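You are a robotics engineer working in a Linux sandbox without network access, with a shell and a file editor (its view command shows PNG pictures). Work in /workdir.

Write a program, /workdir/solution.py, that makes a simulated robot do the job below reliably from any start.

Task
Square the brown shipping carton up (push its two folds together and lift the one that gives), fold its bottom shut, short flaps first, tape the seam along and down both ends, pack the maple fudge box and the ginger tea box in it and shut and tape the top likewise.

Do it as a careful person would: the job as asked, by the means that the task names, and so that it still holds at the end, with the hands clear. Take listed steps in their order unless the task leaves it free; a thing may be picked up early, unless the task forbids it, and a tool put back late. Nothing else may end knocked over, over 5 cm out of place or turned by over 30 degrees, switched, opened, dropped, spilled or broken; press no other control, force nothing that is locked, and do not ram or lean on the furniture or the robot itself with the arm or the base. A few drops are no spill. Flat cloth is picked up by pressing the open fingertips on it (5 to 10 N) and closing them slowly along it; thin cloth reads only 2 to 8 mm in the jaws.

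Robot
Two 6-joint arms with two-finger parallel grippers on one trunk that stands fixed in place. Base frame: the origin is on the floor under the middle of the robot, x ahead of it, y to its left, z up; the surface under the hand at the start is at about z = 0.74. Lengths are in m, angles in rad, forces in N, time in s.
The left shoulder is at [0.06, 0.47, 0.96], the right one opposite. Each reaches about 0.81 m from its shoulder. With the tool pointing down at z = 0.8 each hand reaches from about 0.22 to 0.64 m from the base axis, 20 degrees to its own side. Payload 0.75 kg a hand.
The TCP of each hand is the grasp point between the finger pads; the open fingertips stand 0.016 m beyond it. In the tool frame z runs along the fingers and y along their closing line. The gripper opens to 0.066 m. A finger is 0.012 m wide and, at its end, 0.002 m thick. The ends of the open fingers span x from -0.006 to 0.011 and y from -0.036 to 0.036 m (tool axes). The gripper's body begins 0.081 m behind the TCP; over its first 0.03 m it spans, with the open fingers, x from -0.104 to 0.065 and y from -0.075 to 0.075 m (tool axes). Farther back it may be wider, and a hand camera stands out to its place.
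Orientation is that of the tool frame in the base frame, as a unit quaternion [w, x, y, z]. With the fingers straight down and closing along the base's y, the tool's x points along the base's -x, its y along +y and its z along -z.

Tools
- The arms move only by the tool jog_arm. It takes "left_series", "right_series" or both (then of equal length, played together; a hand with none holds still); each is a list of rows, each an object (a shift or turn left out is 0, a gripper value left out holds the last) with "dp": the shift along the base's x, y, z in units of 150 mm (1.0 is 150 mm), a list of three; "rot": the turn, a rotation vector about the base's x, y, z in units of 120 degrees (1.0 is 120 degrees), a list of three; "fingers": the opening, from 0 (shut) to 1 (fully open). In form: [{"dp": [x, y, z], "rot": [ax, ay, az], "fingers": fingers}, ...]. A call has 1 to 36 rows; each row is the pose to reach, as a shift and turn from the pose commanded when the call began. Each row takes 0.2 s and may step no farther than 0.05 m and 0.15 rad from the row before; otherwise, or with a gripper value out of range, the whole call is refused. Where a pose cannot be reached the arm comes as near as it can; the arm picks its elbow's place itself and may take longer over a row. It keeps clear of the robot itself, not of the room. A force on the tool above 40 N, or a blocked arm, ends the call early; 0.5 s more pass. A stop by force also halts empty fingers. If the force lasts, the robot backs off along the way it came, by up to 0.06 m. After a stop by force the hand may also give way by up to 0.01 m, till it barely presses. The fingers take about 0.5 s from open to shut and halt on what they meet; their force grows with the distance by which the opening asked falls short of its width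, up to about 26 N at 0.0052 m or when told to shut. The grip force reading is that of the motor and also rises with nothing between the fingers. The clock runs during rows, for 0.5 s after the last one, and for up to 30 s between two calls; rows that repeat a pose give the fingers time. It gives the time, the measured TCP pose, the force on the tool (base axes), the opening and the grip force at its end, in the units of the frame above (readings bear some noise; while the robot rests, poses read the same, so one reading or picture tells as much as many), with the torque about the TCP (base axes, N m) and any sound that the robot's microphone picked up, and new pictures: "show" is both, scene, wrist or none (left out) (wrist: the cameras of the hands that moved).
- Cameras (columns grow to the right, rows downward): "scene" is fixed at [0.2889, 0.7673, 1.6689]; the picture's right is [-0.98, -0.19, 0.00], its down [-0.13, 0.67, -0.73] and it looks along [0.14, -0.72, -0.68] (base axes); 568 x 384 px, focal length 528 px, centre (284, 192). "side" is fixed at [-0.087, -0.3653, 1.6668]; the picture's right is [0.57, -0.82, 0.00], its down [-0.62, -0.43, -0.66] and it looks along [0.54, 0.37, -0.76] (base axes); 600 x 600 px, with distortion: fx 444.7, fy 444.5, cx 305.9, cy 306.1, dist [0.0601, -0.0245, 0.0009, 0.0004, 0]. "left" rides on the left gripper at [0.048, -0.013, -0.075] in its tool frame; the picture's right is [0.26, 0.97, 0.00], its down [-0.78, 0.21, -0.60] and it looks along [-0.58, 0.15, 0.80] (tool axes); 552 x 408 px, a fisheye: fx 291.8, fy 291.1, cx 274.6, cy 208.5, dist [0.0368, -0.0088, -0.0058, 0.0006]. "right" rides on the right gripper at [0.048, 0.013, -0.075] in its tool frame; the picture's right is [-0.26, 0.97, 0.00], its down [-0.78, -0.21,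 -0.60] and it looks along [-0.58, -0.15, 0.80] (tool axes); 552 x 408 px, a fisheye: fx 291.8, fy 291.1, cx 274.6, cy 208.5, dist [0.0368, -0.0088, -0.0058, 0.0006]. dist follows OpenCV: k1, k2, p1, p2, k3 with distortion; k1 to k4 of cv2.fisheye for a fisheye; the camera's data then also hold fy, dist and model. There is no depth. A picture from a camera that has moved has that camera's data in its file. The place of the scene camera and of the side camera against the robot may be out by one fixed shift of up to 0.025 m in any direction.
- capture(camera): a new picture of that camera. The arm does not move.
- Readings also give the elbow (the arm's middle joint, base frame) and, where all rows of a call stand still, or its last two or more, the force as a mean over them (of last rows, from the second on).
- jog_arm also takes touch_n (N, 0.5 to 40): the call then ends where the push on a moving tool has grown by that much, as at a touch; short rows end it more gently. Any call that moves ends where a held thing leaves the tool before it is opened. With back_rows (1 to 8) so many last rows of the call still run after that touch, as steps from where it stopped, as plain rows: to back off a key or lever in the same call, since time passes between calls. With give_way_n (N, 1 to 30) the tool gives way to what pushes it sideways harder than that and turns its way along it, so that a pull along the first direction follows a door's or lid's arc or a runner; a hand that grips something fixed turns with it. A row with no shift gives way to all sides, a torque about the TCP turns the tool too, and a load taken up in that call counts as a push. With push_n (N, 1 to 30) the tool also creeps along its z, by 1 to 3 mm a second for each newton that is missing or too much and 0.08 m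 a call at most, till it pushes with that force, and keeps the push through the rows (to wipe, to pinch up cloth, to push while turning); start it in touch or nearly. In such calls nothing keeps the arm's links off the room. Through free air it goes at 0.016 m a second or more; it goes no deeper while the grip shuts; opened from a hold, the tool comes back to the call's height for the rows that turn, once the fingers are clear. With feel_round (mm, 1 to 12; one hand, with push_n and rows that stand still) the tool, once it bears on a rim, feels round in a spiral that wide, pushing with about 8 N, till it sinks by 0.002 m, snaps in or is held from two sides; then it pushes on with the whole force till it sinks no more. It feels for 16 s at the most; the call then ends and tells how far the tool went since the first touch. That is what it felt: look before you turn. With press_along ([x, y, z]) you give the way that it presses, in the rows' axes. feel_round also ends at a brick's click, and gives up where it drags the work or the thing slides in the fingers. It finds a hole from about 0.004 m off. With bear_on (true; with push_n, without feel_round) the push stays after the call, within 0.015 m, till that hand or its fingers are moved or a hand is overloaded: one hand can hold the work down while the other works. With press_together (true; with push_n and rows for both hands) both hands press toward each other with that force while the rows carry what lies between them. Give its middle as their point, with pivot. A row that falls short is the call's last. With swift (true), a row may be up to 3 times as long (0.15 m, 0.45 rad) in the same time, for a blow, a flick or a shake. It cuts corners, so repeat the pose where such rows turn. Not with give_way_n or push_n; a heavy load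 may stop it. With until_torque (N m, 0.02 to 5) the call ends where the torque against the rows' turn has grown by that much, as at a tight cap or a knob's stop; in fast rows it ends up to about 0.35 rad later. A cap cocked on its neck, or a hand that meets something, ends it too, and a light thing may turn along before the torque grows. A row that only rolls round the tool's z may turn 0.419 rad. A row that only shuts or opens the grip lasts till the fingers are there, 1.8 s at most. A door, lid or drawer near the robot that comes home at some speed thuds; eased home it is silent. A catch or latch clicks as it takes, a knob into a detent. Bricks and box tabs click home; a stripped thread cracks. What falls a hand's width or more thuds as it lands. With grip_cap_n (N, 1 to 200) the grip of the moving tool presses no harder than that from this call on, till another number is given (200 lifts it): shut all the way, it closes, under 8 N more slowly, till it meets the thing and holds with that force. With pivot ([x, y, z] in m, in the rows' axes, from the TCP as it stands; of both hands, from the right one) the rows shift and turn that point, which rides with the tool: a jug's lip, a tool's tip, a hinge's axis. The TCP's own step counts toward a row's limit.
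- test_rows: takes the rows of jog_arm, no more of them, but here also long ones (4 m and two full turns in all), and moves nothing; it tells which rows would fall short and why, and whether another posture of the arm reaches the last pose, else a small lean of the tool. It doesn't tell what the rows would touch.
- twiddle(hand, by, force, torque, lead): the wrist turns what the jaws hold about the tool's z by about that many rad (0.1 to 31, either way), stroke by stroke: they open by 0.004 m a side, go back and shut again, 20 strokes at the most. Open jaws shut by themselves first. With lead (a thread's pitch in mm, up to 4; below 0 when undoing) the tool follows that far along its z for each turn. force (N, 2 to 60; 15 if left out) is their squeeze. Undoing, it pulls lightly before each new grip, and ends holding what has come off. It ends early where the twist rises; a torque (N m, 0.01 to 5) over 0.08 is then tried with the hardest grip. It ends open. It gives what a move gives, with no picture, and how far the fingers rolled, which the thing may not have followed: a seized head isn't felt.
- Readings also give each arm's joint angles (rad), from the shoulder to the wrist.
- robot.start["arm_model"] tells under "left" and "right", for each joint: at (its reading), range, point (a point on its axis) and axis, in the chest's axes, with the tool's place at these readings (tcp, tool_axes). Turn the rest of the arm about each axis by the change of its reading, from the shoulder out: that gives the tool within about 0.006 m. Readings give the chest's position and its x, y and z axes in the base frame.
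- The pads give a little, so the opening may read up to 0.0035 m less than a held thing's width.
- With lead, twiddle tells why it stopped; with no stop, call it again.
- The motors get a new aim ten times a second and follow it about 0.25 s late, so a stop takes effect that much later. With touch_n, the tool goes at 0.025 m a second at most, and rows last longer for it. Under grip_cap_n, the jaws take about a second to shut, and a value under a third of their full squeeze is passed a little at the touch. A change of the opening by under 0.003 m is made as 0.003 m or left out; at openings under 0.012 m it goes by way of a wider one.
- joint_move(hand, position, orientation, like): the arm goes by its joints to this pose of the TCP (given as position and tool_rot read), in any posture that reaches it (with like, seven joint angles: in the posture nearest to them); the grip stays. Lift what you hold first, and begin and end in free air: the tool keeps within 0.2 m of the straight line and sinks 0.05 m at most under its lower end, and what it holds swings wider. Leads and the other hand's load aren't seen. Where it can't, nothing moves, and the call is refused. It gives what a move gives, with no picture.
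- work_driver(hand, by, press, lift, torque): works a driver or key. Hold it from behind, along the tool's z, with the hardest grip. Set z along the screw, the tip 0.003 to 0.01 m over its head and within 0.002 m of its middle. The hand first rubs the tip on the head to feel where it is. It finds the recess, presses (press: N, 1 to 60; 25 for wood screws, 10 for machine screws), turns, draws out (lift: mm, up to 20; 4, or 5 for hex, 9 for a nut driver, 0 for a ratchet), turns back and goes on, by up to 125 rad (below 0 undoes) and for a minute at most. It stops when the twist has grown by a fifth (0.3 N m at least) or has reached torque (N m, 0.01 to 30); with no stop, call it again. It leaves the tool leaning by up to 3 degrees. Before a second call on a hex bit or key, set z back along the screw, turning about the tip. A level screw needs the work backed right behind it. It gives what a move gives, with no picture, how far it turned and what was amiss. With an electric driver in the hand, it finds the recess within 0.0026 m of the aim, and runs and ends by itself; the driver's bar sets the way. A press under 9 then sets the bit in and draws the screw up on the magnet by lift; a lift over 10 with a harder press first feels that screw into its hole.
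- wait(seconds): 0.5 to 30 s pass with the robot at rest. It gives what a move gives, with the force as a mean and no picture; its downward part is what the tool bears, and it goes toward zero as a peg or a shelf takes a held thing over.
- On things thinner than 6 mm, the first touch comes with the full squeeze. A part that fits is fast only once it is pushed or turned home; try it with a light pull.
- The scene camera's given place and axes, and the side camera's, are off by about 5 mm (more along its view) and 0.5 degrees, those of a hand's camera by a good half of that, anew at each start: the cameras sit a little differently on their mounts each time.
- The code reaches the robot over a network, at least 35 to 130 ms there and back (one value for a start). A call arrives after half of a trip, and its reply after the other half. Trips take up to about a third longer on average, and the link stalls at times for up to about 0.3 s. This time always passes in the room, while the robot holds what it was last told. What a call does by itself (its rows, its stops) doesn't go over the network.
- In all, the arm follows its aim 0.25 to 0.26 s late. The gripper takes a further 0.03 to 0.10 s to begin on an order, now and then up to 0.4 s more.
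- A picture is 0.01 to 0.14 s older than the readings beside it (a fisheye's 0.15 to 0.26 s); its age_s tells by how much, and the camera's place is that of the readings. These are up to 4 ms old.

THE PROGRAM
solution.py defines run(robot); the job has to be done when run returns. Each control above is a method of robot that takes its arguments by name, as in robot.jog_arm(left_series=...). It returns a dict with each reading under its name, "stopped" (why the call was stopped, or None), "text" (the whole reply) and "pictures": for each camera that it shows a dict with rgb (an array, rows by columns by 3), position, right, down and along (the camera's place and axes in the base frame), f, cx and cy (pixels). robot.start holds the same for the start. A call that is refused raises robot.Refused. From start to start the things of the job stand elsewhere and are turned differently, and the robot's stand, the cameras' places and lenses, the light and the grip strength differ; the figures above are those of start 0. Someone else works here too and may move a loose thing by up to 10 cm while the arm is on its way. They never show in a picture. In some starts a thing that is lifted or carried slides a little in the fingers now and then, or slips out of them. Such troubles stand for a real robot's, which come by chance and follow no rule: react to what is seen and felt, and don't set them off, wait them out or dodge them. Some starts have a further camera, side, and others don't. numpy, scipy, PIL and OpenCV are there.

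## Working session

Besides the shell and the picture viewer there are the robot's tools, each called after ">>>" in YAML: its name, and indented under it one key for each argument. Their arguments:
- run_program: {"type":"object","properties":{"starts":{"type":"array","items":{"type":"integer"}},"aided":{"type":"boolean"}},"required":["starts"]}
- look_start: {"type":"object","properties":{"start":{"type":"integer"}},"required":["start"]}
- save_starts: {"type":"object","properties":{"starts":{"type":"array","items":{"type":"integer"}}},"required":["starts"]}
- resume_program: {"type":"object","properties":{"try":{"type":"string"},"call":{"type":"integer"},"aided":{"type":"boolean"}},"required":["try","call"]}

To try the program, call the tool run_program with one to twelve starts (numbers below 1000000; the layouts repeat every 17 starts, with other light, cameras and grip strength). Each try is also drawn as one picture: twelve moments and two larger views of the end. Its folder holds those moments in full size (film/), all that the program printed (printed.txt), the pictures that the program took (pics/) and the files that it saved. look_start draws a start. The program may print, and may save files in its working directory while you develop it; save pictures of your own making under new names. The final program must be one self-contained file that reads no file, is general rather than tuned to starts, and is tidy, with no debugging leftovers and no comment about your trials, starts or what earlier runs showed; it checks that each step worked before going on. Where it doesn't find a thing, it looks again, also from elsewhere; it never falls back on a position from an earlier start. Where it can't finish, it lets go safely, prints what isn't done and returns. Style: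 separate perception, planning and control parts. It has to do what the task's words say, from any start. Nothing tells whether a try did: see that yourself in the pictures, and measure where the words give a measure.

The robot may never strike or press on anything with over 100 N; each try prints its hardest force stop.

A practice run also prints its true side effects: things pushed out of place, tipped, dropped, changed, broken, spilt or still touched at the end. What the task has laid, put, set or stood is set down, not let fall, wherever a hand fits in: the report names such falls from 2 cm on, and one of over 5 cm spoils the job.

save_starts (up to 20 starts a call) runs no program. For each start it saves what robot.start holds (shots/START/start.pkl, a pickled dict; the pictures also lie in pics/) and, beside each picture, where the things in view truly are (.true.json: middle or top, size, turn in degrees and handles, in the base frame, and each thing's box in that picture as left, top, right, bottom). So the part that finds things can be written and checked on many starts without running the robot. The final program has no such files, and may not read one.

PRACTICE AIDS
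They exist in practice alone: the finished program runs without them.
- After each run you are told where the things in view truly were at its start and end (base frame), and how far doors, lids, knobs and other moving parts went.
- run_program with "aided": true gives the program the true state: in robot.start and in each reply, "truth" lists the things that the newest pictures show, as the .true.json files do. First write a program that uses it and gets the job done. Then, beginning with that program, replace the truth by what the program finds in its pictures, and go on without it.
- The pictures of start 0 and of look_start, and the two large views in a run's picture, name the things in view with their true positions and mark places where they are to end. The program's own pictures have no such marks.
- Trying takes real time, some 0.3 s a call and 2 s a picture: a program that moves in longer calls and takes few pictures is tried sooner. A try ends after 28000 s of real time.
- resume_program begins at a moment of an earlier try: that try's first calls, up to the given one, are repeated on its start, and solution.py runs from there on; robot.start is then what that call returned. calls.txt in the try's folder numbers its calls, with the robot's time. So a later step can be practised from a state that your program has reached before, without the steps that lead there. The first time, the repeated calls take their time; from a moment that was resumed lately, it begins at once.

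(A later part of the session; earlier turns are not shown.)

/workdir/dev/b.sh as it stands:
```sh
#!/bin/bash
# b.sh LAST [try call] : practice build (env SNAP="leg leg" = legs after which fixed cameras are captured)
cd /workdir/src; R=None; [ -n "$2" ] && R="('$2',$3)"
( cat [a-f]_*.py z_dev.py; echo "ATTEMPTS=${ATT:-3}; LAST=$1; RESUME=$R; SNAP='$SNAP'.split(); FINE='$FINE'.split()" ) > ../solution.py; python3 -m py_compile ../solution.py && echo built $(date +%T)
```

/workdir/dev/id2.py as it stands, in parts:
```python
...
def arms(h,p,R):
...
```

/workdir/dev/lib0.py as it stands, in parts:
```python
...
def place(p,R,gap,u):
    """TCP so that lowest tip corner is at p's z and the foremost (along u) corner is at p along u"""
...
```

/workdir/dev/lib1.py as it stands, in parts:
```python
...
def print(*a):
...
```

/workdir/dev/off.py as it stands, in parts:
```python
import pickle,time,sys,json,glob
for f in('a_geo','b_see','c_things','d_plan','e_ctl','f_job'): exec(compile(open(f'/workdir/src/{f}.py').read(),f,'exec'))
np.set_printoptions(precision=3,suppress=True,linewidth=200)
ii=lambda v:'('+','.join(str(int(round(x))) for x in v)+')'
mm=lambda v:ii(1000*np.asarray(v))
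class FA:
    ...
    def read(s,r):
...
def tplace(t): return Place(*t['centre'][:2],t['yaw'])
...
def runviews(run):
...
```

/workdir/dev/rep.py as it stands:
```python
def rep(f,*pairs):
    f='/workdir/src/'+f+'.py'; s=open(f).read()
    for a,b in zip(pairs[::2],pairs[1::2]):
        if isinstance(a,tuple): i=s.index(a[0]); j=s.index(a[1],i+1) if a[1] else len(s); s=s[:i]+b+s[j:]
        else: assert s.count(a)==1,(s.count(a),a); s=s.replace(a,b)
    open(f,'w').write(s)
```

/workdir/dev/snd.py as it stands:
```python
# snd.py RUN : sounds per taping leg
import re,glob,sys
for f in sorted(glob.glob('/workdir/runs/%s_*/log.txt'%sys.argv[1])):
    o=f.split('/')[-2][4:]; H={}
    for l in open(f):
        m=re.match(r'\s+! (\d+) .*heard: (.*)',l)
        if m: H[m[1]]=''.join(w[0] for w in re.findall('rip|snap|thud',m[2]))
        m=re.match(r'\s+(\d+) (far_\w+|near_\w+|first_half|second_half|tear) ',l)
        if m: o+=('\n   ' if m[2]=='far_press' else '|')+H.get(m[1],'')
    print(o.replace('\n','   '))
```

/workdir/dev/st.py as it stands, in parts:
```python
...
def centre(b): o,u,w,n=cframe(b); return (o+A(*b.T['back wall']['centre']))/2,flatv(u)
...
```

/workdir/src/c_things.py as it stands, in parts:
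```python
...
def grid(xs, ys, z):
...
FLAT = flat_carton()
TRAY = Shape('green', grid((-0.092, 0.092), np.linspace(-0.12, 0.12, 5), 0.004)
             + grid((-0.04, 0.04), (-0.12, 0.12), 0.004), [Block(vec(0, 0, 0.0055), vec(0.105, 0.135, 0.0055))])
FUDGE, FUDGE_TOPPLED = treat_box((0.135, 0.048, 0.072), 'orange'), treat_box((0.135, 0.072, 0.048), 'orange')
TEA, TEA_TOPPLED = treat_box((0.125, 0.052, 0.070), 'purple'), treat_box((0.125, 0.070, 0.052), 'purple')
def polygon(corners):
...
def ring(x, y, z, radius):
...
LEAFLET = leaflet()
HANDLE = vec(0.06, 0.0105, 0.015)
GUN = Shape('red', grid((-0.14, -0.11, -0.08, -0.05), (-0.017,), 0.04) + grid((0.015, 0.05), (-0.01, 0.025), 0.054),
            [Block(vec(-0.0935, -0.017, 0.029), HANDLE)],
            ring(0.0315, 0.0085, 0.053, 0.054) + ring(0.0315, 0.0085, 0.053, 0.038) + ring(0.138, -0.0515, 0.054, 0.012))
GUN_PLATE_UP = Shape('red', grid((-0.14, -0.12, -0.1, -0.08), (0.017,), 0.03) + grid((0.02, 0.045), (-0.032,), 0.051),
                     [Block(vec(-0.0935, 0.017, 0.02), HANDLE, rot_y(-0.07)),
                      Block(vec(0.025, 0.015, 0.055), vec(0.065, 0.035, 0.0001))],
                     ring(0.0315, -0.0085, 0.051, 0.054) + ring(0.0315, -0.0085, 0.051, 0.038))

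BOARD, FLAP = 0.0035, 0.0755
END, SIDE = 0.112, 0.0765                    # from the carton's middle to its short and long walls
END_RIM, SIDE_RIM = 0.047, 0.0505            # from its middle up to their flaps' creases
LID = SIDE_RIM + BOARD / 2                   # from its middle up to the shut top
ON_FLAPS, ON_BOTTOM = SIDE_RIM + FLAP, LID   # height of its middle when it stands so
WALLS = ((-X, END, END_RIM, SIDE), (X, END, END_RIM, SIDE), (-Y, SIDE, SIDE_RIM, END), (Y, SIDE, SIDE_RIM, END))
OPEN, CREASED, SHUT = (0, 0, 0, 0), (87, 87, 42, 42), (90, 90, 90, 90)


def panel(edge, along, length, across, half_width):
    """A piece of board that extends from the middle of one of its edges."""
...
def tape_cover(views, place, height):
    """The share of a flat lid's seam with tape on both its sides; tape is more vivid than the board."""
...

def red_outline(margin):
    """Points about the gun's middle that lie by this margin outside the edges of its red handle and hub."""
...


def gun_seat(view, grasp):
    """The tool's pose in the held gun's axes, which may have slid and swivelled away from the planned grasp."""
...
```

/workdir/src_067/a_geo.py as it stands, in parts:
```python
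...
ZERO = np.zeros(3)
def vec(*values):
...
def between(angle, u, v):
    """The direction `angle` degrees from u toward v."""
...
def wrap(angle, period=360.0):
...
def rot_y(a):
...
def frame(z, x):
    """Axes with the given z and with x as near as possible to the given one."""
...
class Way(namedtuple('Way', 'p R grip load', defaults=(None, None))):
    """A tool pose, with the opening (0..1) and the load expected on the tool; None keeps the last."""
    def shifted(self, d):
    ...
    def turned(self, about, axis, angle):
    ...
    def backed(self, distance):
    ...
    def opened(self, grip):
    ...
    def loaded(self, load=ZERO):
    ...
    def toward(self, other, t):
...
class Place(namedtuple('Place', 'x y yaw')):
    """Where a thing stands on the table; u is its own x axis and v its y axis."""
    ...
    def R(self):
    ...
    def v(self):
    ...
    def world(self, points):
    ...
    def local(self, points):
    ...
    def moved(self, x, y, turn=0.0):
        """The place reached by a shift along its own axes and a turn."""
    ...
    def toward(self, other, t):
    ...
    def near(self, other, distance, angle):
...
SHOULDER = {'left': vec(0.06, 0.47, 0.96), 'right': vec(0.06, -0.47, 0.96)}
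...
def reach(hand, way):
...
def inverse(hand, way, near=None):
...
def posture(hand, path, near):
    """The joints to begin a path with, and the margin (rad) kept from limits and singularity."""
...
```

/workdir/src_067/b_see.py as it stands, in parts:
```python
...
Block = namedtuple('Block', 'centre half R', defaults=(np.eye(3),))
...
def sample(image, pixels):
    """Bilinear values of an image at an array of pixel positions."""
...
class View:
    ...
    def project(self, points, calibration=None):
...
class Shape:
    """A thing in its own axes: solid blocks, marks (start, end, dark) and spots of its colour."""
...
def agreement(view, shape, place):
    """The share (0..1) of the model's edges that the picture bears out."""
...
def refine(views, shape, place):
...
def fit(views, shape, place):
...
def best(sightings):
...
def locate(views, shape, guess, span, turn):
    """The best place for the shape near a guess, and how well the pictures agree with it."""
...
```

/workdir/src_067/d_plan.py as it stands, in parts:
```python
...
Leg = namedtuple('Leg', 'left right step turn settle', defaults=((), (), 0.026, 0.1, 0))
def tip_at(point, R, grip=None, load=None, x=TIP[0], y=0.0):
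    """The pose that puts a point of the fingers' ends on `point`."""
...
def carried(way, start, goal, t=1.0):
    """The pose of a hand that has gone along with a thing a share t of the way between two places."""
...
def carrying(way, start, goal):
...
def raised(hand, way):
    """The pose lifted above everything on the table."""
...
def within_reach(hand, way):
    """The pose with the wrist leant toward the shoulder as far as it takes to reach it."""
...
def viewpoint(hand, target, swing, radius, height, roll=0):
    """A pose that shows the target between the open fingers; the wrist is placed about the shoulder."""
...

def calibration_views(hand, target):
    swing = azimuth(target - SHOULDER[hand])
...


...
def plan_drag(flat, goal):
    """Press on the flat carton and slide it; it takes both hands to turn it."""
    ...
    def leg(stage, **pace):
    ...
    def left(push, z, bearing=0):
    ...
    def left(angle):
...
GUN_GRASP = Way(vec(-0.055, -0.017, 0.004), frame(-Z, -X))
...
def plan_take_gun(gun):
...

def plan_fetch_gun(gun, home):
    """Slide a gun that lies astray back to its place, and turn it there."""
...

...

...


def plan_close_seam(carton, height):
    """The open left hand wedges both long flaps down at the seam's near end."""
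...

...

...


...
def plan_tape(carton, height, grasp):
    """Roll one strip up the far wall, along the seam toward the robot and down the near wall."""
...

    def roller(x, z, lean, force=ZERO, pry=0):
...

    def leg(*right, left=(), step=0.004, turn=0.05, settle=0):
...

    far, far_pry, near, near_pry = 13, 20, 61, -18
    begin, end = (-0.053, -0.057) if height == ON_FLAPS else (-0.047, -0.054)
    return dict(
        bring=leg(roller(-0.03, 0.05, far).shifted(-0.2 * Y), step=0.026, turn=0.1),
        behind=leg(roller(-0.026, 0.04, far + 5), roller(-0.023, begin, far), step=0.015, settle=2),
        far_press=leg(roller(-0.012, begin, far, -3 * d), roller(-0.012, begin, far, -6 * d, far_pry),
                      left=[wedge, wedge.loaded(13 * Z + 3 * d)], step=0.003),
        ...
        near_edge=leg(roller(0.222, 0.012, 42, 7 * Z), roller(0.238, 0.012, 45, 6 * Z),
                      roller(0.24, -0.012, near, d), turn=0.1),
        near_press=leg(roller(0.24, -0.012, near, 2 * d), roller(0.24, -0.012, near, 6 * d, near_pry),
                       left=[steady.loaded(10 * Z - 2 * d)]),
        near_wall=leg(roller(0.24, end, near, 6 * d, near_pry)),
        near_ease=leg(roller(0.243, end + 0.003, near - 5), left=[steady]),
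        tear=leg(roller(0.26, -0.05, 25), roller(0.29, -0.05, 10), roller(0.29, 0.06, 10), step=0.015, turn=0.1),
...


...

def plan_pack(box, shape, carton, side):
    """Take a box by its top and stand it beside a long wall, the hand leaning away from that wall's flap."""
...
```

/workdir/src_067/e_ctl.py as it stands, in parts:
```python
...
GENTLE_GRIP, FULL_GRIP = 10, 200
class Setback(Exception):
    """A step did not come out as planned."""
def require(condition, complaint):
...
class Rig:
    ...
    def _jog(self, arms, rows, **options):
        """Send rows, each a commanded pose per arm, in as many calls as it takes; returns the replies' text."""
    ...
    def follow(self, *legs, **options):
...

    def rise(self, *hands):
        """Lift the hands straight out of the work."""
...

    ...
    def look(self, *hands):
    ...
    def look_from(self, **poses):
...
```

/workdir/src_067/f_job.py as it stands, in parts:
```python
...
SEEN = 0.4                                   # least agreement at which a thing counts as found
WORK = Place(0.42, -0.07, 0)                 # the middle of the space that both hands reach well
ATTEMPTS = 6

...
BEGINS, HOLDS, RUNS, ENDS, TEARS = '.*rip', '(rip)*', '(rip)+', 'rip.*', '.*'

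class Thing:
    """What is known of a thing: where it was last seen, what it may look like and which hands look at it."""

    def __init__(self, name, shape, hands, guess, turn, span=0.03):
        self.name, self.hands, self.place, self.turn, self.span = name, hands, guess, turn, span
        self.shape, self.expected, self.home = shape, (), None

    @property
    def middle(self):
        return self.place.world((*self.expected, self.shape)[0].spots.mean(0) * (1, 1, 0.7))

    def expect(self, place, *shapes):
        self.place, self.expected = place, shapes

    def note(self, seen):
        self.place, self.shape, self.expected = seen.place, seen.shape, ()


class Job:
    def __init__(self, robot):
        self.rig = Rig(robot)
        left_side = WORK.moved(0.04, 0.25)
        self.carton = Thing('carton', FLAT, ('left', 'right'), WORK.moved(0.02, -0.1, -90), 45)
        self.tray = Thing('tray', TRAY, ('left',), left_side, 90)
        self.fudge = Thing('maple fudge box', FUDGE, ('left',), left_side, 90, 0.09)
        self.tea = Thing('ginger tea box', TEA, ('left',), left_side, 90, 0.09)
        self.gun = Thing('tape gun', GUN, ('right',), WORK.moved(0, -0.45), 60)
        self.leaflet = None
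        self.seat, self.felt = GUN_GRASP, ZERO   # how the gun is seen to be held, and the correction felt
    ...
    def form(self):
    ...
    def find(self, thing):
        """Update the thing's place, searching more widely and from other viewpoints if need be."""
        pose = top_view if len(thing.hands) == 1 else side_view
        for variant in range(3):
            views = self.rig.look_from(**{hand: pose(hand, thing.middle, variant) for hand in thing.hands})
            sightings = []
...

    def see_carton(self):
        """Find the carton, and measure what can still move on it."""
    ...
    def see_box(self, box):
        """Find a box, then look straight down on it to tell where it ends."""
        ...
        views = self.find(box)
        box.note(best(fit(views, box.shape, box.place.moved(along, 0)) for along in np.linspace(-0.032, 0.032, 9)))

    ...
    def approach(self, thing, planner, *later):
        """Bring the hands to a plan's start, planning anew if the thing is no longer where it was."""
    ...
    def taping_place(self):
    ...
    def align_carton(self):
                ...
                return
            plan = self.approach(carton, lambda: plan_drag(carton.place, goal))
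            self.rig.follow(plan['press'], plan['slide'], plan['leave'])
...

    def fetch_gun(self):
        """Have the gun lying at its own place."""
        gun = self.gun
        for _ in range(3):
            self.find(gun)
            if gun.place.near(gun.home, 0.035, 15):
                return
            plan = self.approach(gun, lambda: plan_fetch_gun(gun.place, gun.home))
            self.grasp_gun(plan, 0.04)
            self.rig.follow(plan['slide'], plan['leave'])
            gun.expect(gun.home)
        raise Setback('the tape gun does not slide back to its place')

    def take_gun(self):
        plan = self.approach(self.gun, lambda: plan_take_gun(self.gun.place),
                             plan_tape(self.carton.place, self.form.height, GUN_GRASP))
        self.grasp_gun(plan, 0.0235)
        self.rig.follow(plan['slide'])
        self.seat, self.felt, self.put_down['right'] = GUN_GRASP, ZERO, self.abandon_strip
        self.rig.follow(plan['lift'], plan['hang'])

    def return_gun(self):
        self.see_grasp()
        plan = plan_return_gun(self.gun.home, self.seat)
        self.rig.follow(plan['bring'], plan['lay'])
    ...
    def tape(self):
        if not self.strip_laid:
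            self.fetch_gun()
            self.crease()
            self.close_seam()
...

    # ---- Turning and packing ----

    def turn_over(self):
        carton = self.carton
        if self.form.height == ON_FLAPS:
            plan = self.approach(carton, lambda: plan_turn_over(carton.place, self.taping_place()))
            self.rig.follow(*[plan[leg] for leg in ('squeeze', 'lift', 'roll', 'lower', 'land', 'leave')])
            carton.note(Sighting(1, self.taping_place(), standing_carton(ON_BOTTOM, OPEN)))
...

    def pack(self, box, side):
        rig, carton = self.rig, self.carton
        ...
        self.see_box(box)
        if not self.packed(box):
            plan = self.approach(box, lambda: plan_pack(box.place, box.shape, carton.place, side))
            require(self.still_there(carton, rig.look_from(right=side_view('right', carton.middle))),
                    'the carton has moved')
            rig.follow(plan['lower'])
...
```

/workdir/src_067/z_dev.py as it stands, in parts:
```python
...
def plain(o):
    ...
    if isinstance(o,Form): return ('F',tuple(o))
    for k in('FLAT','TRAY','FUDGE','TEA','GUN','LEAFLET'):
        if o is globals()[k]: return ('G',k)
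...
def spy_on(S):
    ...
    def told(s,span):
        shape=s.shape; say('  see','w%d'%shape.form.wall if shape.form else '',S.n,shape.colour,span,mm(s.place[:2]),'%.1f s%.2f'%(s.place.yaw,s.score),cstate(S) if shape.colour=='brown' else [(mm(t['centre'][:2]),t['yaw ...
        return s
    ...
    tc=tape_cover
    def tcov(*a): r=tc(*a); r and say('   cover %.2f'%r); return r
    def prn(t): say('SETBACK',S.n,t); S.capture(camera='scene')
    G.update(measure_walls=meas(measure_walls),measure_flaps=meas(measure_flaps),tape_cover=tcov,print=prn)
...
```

View /workdir/v/a.png

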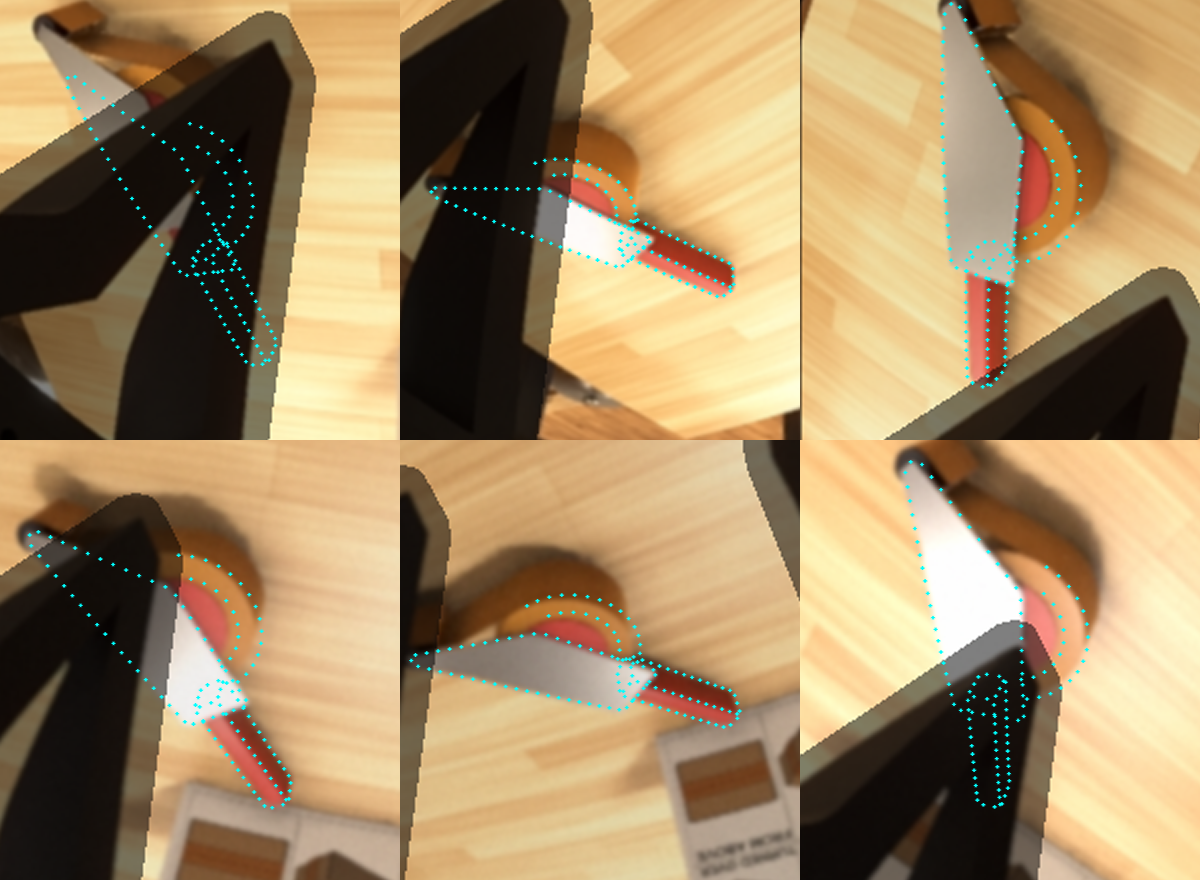

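```bash
cd /workdir/dev; cat > g1.py <<'E'
exec(open('off.py').read())
def mk(p):
    cx,cy,z,hz,pz=p[:5]/1e3; P=p[5:].reshape(-1,2)/1e3
    return Shape('red',GUN_PLATE_UP.spots,[Block(vec(-.1015,.017,hz),vec(.052,.0105,.015),rot_y(-.07))],[m for r in(.038,.054) for m in ring(cx,cy,z,r) if m[0][1]<-.02]+polygon([vec(x,y,pz+.07*x) for x,y in P]))
p=vec(25,-6,51,20,52,-48,34,-48,-20,56,-17,137,52,132,61); D=[]
for run,cs in(('066_start3',(310,313)),('066_start2',(544,547,550))):
    V=runviews(run)
    for c in cs: v=V[c]; t=tplace(v.T['red tape gun']); D.append([v,locate([v],mk(p),t,.02,5).place,t])
def sc(p): s=mk(p); return sum(agreement(v,s,pl) for v,pl,_ in D)/5
for it in range(6):
    for i in range(len(p)): p=max((p+d*np.eye(len(p))[i] for d in(0,-4,-2,-1,1,2,4)),key=sc)
    for d in D: d[1]=refine([d[0]],mk(p),d[1])
print(p,sc(p),[mm(t.local(pl.p))+'%.1f'%(pl.yaw-t.yaw) for _,pl,t in D])
E
python3 g1.py
```

```text
[ 30.  -5.  52.  21.  52. -45.  35. -49. -20.  59. -17. 138.  52. 136.  61.] 0.5924232990066312 ['(11,-1,0)-1.5', '(11,-2,0)-2.4', '(6,-4,0)-2.4', '(7,-2,0)-0.8', '(6,-2,0)-2.0']
```

```bash
cd /workdir/dev; cat > ed.py <<'E'
from rep import rep
rep('c_things',
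("HANDLE = vec(","BOARD, FLAP"),
'''GUN = Shape('red', grid((-0.14, -0.11, -0.08, -0.05), (-0.017,), 0.04) + grid((0.015, 0.05), (-0.01, 0.025), 0.054),
            [Block(vec(-0.0935, -0.017, 0.029), vec(0.06, 0.0105, 0.015))],
            ring(0.0315, 0.0085, 0.053, 0.054) + ring(0.0315, 0.0085, 0.053, 0.038)
            + ring(0.138, -0.0515, 0.054, 0.012))


def upturned_gun():
    """The gun lying on its roll, with its side plate uppermost."""
    plate = np.array([(-45, 35, 49), (-49, -20, 49), (59, -17, 56), (138, 52, 62), (136, 61, 62)]) / 1000
    roll = [mark for radius in (0.038, 0.054) for mark in ring(0.03, -0.005, 0.052, radius) if mark[0][1] < -0.02]
    spots = grid((-0.14, -0.12, -0.1, -0.08), (0.017,), 0.03) + grid((0.02, 0.04), (-0.03,), 0.052)
    handle = Block(vec(-0.1015, 0.017, 0.021), vec(0.052, 0.0105, 0.015), rot_y(-0.07))
    return Shape('red', spots, [handle], polygon(plate) + roll)


GUN_UPTURNED = upturned_gun()

''',
"def red_outline(",
'''def tail_cover(view, place, height, end):
    """The share of an end wall's upper half that has tape down its middle."""
    wall = [[(end * (END + BOARD / 2), y, height + z) for y in (-0.055, -0.045, -0.007, 0.007, 0.045, 0.055)]
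            for z in np.linspace(0.004, 0.038, 10)]
    saturation = sample(view.hsv, view.project(place.world(wall)))[..., 1]
    return np.mean(saturation[:, 2:4].mean(1) > np.median(saturation[:, [0, 1, 4, 5]], 1) + 0.05)


def red_outline(''')
rep('d_plan',
"def calibration_views(",
'''def end_views(carton, height):
    """Poses from which the left hand sees the near end wall and the right hand the far one."""
    return dict(left=viewpoint('left', carton.at(-END, 0, height), -76, 0.4, height + 1.1),
                right=viewpoint('right', carton.at(END, 0, height), 18, 0.55, 1.15, 170))


def calibration_views(''',
("def plan_fetch_gun(","def plan_close_seam"),
'''def plan_slide_gun(gun, shape, goal):
    """Slide a gun that lies astray to the goal, and turn it there as far as the wrist goes."""
    there = goal._replace(yaw=gun.yaw)
    goal = there.moved(0, 0, np.clip(wrap(goal.yaw - gun.yaw), -125, 125))

    def path(grip):
        ways = carrying(grip, gun, there) + carrying(carried(grip, gun, there), there, goal)
        return [within_reach('right', way) for way in ways]

    handle = gun.at(-0.068, *shape.blocks[0].centre[1:]) + 0.004 * Z
    paths = [path(Way(handle, frame(-Z, along), 0, ZERO)) for along in (gun.u, -gun.u)]
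    slide = max(paths, key=lambda ways: posture('right', ways, 0)[1])
    return dict(hover=Leg(right=[slide[0].opened(1).backed(0.06)], settle=2),
                grasp=Leg(right=[slide[0].opened(1)] + slide[:1] * 5, step=0.012),
                slide=Leg(right=slide, step=0.012),
                leave=Leg(right=[slide[-1].opened(0.8).shifted(z * Z) for z in (0, 0, 0, 0, 0.12)], step=0.02))


def plan_flip_gun(gun):
    """Raise an upturned gun by its butt until it hangs, turn it round and lay it on its other side."""
    grasp, nose = Way(gun.at(-0.134, 0.017, 0.024), frame(between(50, gun.u, -Z), -Z), 0, ZERO), gun.at(0.15, 0, 0.003)

    def pose(angle, roll):
        way = grasp.turned(nose, gun.v, angle).shifted(np.interp(angle, (55, 70), (0, 0.03)) * Z)
        way = way.turned(way.p, gun.v, -min(angle, 50)).loaded(-np.interp(angle, (0, 10, 55, 70), (0, 2, 2, 4.5)) * Z)
        return way.turned(way.p, way.R[:, 2], roll)

    arc, laid = range(0, 91, 10), pose(1, 180).opened(0.8)
    return dict(hover=Leg(right=[grasp.opened(1).backed(0.06)], settle=2),
                grasp=Leg(right=[grasp.opened(1)] + [grasp] * 5, step=0.012),
                lift=Leg(right=[pose(angle, 0) for angle in arc], step=0.014),
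                turn=Leg(right=[pose(90, 90), pose(90, 180)]),
                lay=Leg(right=[pose(angle, 180) for angle in arc[:0:-1]] + [laid.opened(0)], step=0.012),
                leave=Leg(right=[laid] * 4 + [laid.backed(0.06)], step=0.02))


''',
"""    far, far_pry, near, near_pry = 13, 20, 61, -18
    begin, end = (-0.053, -0.057) if height == ON_FLAPS else (-0.047, -0.054)
""","""    far, far_pry, near, near_pry, tail = 13, 20, 61, -18, -0.047
""",
"roller(-0.023, begin, far)","roller(-0.023, tail, far)",
"leg(roller(-0.012, begin, far, -3 * d), roller(-0.012, begin, far,","leg(roller(-0.012, tail, far, -3 * d), roller(-0.012, tail, far,",
"roller(0.24, -0.012, near, d), turn","roller(0.242, -0.015, near, d), turn",
"leg(roller(0.24, -0.012, near, 2 * d), roller(0.24, -0.012,","leg(roller(0.24, -0.015, near, 2 * d), roller(0.24, -0.015,",
"roller(0.24, end, near","roller(0.24, tail, near","end + 0.003","tail + 0.003",
"def plan_pack(",
'''def plan_right_box(box, shape):
    """Press a toppled box near the top edge on its own y side, and draw it up over the edge below."""
    _, wide, high = 2 * shape.blocks[0].half
    out, pivot = box.v, box.at(0, wide / 2, 0.003)

    def at(tilt, lean, press=0, pull=0):
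        point = pivot + high * between(tilt, Z, out) - 0.011 * between(tilt, out, -Z)
        return tip_at(point, frame(-between(lean, Z, out), out), 0.7, press * Z - pull * out, x=0)

    free = at(80, 30).shifted(0.02 * out + 0.005 * Z)
    return dict(hover=Leg([at(0, -8).opened(1).shifted(0.05 * Z)], settle=2),
                press=Leg([at(0, -8), at(0, -8, 6)], step=0.008),
                tip=Leg([at(0, -8, 6, 2.5), at(12, -3, 6, 1), at(25, 8, 5), at(40, 20, 3.5, -1), at(55, 28, 2.5, -1),
                         at(70, 30), free], step=0.002, turn=0.04),
                leave=Leg([free.backed(0.1)], step=0.015))


def righting_place(box, tray, other):
    """The toppled box's place with its y axis toward the side that has more room."""
    def room(place):
        landing = np.array([place.at(x, 0.085) for x in (-0.06, 0, 0.06)])
        off_other = (abs(other.local(landing))[:, :2] - (0.068, 0.026)).max(1).min()
        inside_rim = (TRAY.blocks[0].half - abs(tray.local(landing)))[:, :2].min()
        return 2 * min(off_other, 0.06) + min(inside_rim, 0)

    return max(box, box.moved(0, 0, 180), key=room)


def plan_pack(''')
rep('e_ctl',
"    def rise(self",
'''    def sink(self, hand):
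        """Lower a hand that has stayed above its aim."""
        arm = self.arms[hand]
        above = min(arm.pose.p[2] - arm.aim.p[2], 0.008)
        if above > 0.002:
            arm.trim = arm.trim - above * Z
            self._jog([arm], [[arm.command.shifted(-above * Z)]])

    def rise(self''')
rep('f_job',
("class Thing","class Job"),
'''class Thing:
    """What is known of a thing: where it was last seen, what it may look like and which hands look at it."""

    def __init__(self, name, shapes, hands, guess, turn, span=0.03):
        self.name, self.hands, self.place, self.turn, self.span = name, hands, guess, turn, span
        self.shape, self.expected, self.home = shapes[0], (), None
        self.sides = shapes if len(shapes) > 1 else ()

    @property
    def middle(self):
        return self.place.world(self.shapes[0].spots.mean(0) * (1, 1, 0.7))

    @property
    def shapes(self):
        return list(dict.fromkeys((*self.expected, self.shape, *self.sides)))

    @property
    def fallen_over(self):
        return self.shape is not self.sides[0]

    def expect(self, place, *shapes):
        self.place, self.expected = place, shapes

    def note(self, seen):
        self.place, self.shape, self.expected = seen.place, seen.shape, ()


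''',
"Thing('carton', FLAT,","Thing('carton', [FLAT],","Thing('tray', TRAY,","Thing('tray', [TRAY],","box', FUDGE,","box', [FUDGE, FUDGE_TOPPLED],","box', TEA,","box', [TEA, TEA_TOPPLED],","gun', GUN,","gun', [GUN, GUN_UPTURNED],",
"ATTEMPTS = 6","FLIPPING = Place(0.43, -0.45, 60)            # where the right hand has room to turn the gun over\nATTEMPTS = 6",
("        for variant in range(3):\n            views = self.rig.look_from","    def see_carton"),
'''        for variant, aside in ((0, ZERO), (1, ZERO), (2, ZERO), (2, -0.16 * Y), (1, 0.16 * Y), (0, 0.16 * X)):
            views = self.rig.look_from(**{hand: pose(hand, thing.middle + aside, variant) for hand in thing.hands})
            guess, sightings = Place(*thing.place + aside), []
            for span, turn, enough in ((thing.span, 12, SEEN + 0.1), (0.16 + 0.05 * variant, thing.turn, SEEN)):
                sightings += [locate(views, shape, guess, span, turn) for shape in thing.shapes]
                if best(sightings).score > enough:
                    thing.note(best(sightings))
                    return views
        raise Setback(f'the {thing.name} is not seen as it should be')

''',
"        box.note(best(fit(views, box.shape, box.place.moved(along, 0)) for along in np.linspace(-0.032, 0.032, 9)))",
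"        box.note(best(fit(views, box.shape, box.place.moved(along, 0)) for along in np.linspace(-0.032, 0.032, 9)))",
"            plan = self.approach(carton, lambda: plan_drag(carton.place, goal))",
"            beyond = goal.moved(0, 0, np.clip(goal.yaw - carton.place.yaw, -3, 3))\n            plan = self.approach(carton, lambda: plan_drag(carton.place, beyond))",
("    def fetch_gun","    def take_gun"),
'''    def fetch_gun(self):
        """Have the gun lying at its own place, on its plate."""
        gun = self.gun
        for _ in range(7):
            self.find(gun)
            goal = FLIPPING if gun.fallen_over else gun.home
            if not gun.place.near(goal, 0.035, 15):
                plan = self.approach(gun, lambda: plan_slide_gun(gun.place, gun.shape, goal))
                self.grasp_gun(plan, 0.04)
                gun.expect(goal)
                self.rig.follow(plan['slide'], plan['leave'])
            elif gun.fallen_over:
                plan = self.approach(gun, lambda: plan_flip_gun(gun.place))
                self.grasp_gun(plan, 0.025)
                self.rig.follow(plan['lift'], plan['turn'], plan['lay'], plan['leave'])
            else:
                return
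            gun.turn = 180
        raise Setback('the tape gun does not come back to its place')

''',
"""        self.see_grasp()
        self.roll(HOLDS, 'far_edge')""","""        self.felt = X * (gun_seat(*rig.look('right'), GUN_GRASP).p - self.seat.p)
        self.roll(HOLDS, 'far_edge')""",
("        self.fetch_gun()\n        views = self.see_carton()","    # ---- Turning and packing"),
'''        views, place, height = self.see_carton(), self.carton.place, self.form.height
        self.strip_laid = False
        require(tape_cover(views, place, height) > 0.85, 'the tape does not hold the whole seam')
        for view, end in zip(self.rig.look_from(**end_views(place, height)), (-1, 1)):
            require(tail_cover(view, place, height, end) > -0.7, 'the tape does not run down both ends')

''',
"""        if self.form.height == ON_FLAPS:
            plan""","""        if self.form.height == ON_FLAPS:
            self.fetch_gun()
            plan""",
"""    def pack(self, box, side):""",
'''    def right_box(self, box):
        other = self.tea if box is self.fudge else self.fudge
        plan = self.approach(box, lambda: plan_right_box(righting_place(box.place, self.tray.place, other.place),
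                                                         box.sides[1]))
        self.rig.follow(plan['press'], plan['tip'], plan['leave'])
        self.see_box(box)
        require(not box.fallen_over, f'the {box.name} lies on its side')

    def pack(self, box, side):''',
"""        if not self.packed(box):
            plan =""","""        if not self.packed(box):
            if box.fallen_over:
                self.right_box(box)
            plan =""")
rep('z_dev',"'GUN','LEAFLET')","'GUN','LEAFLET','GUN_UPTURNED','TEA_TOPPLED','FUDGE_TOPPLED')",
"    def prn(t)","""    tl=tail_cover
    def tlcov(*a): r=tl(*a); say('   tail',S.n,'%d %.1f'%(a[3],r)); return r
    G.update(tail_cover=tlcov)
    def prn(t)""",
"r and say('   cover %.2f'%r)","0<r<1 and say('   cover %.2f'%r)",
"[(mm(t['centre'][:2]),t['yaw']) for","['over']*(shape in(GUN_UPTURNED,TEA_TOPPLED,FUDGE_TOPPLED))+[(mm(t['centre']),t['yaw'],t.get('tilt')) for")
E
python3 ed.py; cat > g3.py <<'E'
exec(open('off.py').read())
def chk(n,plan):
    for h in SHOULDER:
        p=[w for l in plan.values() for w in getattr(l,h)]
        if p: q,m=posture(h,[raised(h,p[0])]+p,0); print(n,h,ii(deg(q)),'margin %.2f reach %.3f'%(m,max(reach(h,w) for w in p)),ii(deg(inverse(h,p[-1]))))
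for y in(45,60,75): chk('flip',plan_flip_gun(Place(.43,-.45,y)))
for x in(.4,.435):
  for H in(ON_FLAPS,ON_BOTTOM):
    c=Place(x,-.075,-4)
    for h,w in end_views(c,H).items(): q,m=posture(h,[w],0); print(h,ii(deg(q)),'%.2f %.3f'%(m,reach(h,w)),'tcp',mm(w.p),'cam',mm(c.local(w.p+w.R@vec(.048,0,-.075))))
for x,y in((.4,.35),(.55,.35),(.5,.5)):
  print([ '%.2f'%posture('left',[w for l in plan_right_box(Place(x,y,a),TEA_TOPPLED).values() for w in l.left],0)[1] for a in range(0,360,20)])
E
python3 g3.py
```

```text
flip right (-51,-24,119,40,90,-98) margin 0.20 reach 0.584 (-51,11,146,60,47,32)
flip right (-49,-9,106,38,96,-109) margin 0.40 reach 0.560 (-49,19,130,47,57,36)
flip right (-44,5,90,35,104,-116) margin 0.37 reach 0.531 (-44,27,113,38,67,37)
left (76,8,86,-13,75,7) 0.88 0.480 tcp (207,57,1034) cam (-238,170,357)
right (18,44,44,-139,-77,-8) 0.46 0.582 tcp (592,-163,1005) cam (241,-110,334)
left (76,11,97,-14,62,10) 0.99 0.444 tcp (207,57,961) cam (-238,170,283)
right (18,44,44,-145,-78,-9) 0.46 0.582 tcp (597,-178,992) cam (244,-118,326)
left (76,8,86,-17,75,9) 0.88 0.480 tcp (221,59,1038) cam (-265,169,358)
right (18,44,44,-139,-72,-13) 0.46 0.582 tcp (609,-161,1009) cam (214,-111,342)
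left (76,11,97,-19,62,14) 0.98 0.444 tcp (221,59,965) cam (-265,169,285)
right (18,44,44,-146,-73,-12) 0.46 0.582 tcp (612,-177,995) cam (217,-120,332)
['0.63', '0.48', '0.27', '0.03', '0.02', '0.26', '0.47', '0.62', '0.63', '0.50', '0.33', '0.04', '0.01', '0.01', '0.04', '0.32', '0.49', '0.62']
['0.43', '0.51', '0.41', '0.13', '-1.00', '0.23', '0.50', '0.51', '0.35', '-0.03', '-0.10', '-0.10', '-0.10', '-0.10', '-0.10', '-0.10', '-0.11', '0.13']
['0.42', '0.60', '0.59', '0.35', '0.09', '-1.00', '0.25', '0.50', '0.66', '0.49', '0.29', '-0.05', '-0.10', '-0.10', '-0.10', '-0.10', '-0.11', '0.08']
```

```bash
cd /workdir/dev; sed -i 's#z_dev.py; echo#z_dev.py $EXTRA; echo#' b.sh; cat > x_drop.py <<'E'

# practice only: let things fall on purpose to exercise the recoveries
_steps=Job.steps
def drop_steps(self):
    rig=self.rig; rnd=np.random.default_rng(int(abs(rig.left.reading.p[0])*1e6))
    def once(f):
        done=[]
        def g():
            if not done: f(); done.append(1)
        return g
    def gdrop():
        gun=self.gun; tp=plan_tape(self.taping_place(),rnd.choice([ON_FLAPS,ON_BOTTOM]),GUN_GRASP); self.fetch_gun()
        plan=self.approach(gun,lambda:plan_take_gun(gun.place),tp); self.grasp_gun(plan,.0235); rig.follow(plan['slide'],plan['lift'],plan['hang'])
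        a=rig.right.aim; b=tp['bring'].right[0]; t=rnd.uniform(0,.6)
        try: rig.follow(Leg(right=[a.toward(b,t)]+[a.toward(b,t+.1*i).opened(.55) for i in range(4)]))
        except Setback as e: say('   drop',str(e)[:60])
        self.put_down['right']=lambda:0; self.let_go()
    def bdrop(box,roll):
        self.see_box(box)
        plan=self.approach(box,lambda:plan_pack(box.place,box.shape,WORK.moved(-.02,.09,-90),1)); rig.follow(plan['lower']); rig.follow(plan['grasp'],grip_cap_n=GENTLE_GRIP)
        a=rig.left.aim; mid=self.tray.place.p+(0,0,.08); b=a.shifted(rnd.uniform(.1,.2)*Z) if not roll else a.shifted(.05*Z).turned(a.p,a.R[:,0],roll*rnd.choice([-1,1]))
        try: rig.follow(Leg([a.shifted(.05*Z),within_reach('left',b)]+[within_reach('left',b.shifted(.015*i*(Z-.3*Y))).opened(1) for i in range(5)]),grip_cap_n=FULL_GRIP)
        except Setback as e: say('   drop',str(e)[:60])
        self.let_go()
    def bfix(box):
        self.see_box(box)
        if box.fallen_over: self.right_box(box)
    def both():
        for box in(self.fudge,self.tea): box.place=box.home=self.tray.place; self.see_box(box)
    def soft(f):
        def g(): self.attempt('x',f)
        return g
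    o=_steps(self)[:5]+[('boxes',both)]
    for i,(box,roll) in enumerate(((self.fudge,0),(self.tea,0),(self.fudge,38),(self.tea,40))):
        o+=[('bdrop',soft(once(lambda box=box,roll=roll:bdrop(box,roll)))),('bfix',soft(lambda box=box:bfix(box)))]
    for i in range(3): o+=[('gdrop',once(gdrop)),('gfix',self.fetch_gun)]
    return o
Job.steps=drop_steps
E
cd ..; ATT=2 EXTRA=../dev/x_drop.py dev/b.sh 30
```

```text
built 01:18:08
```

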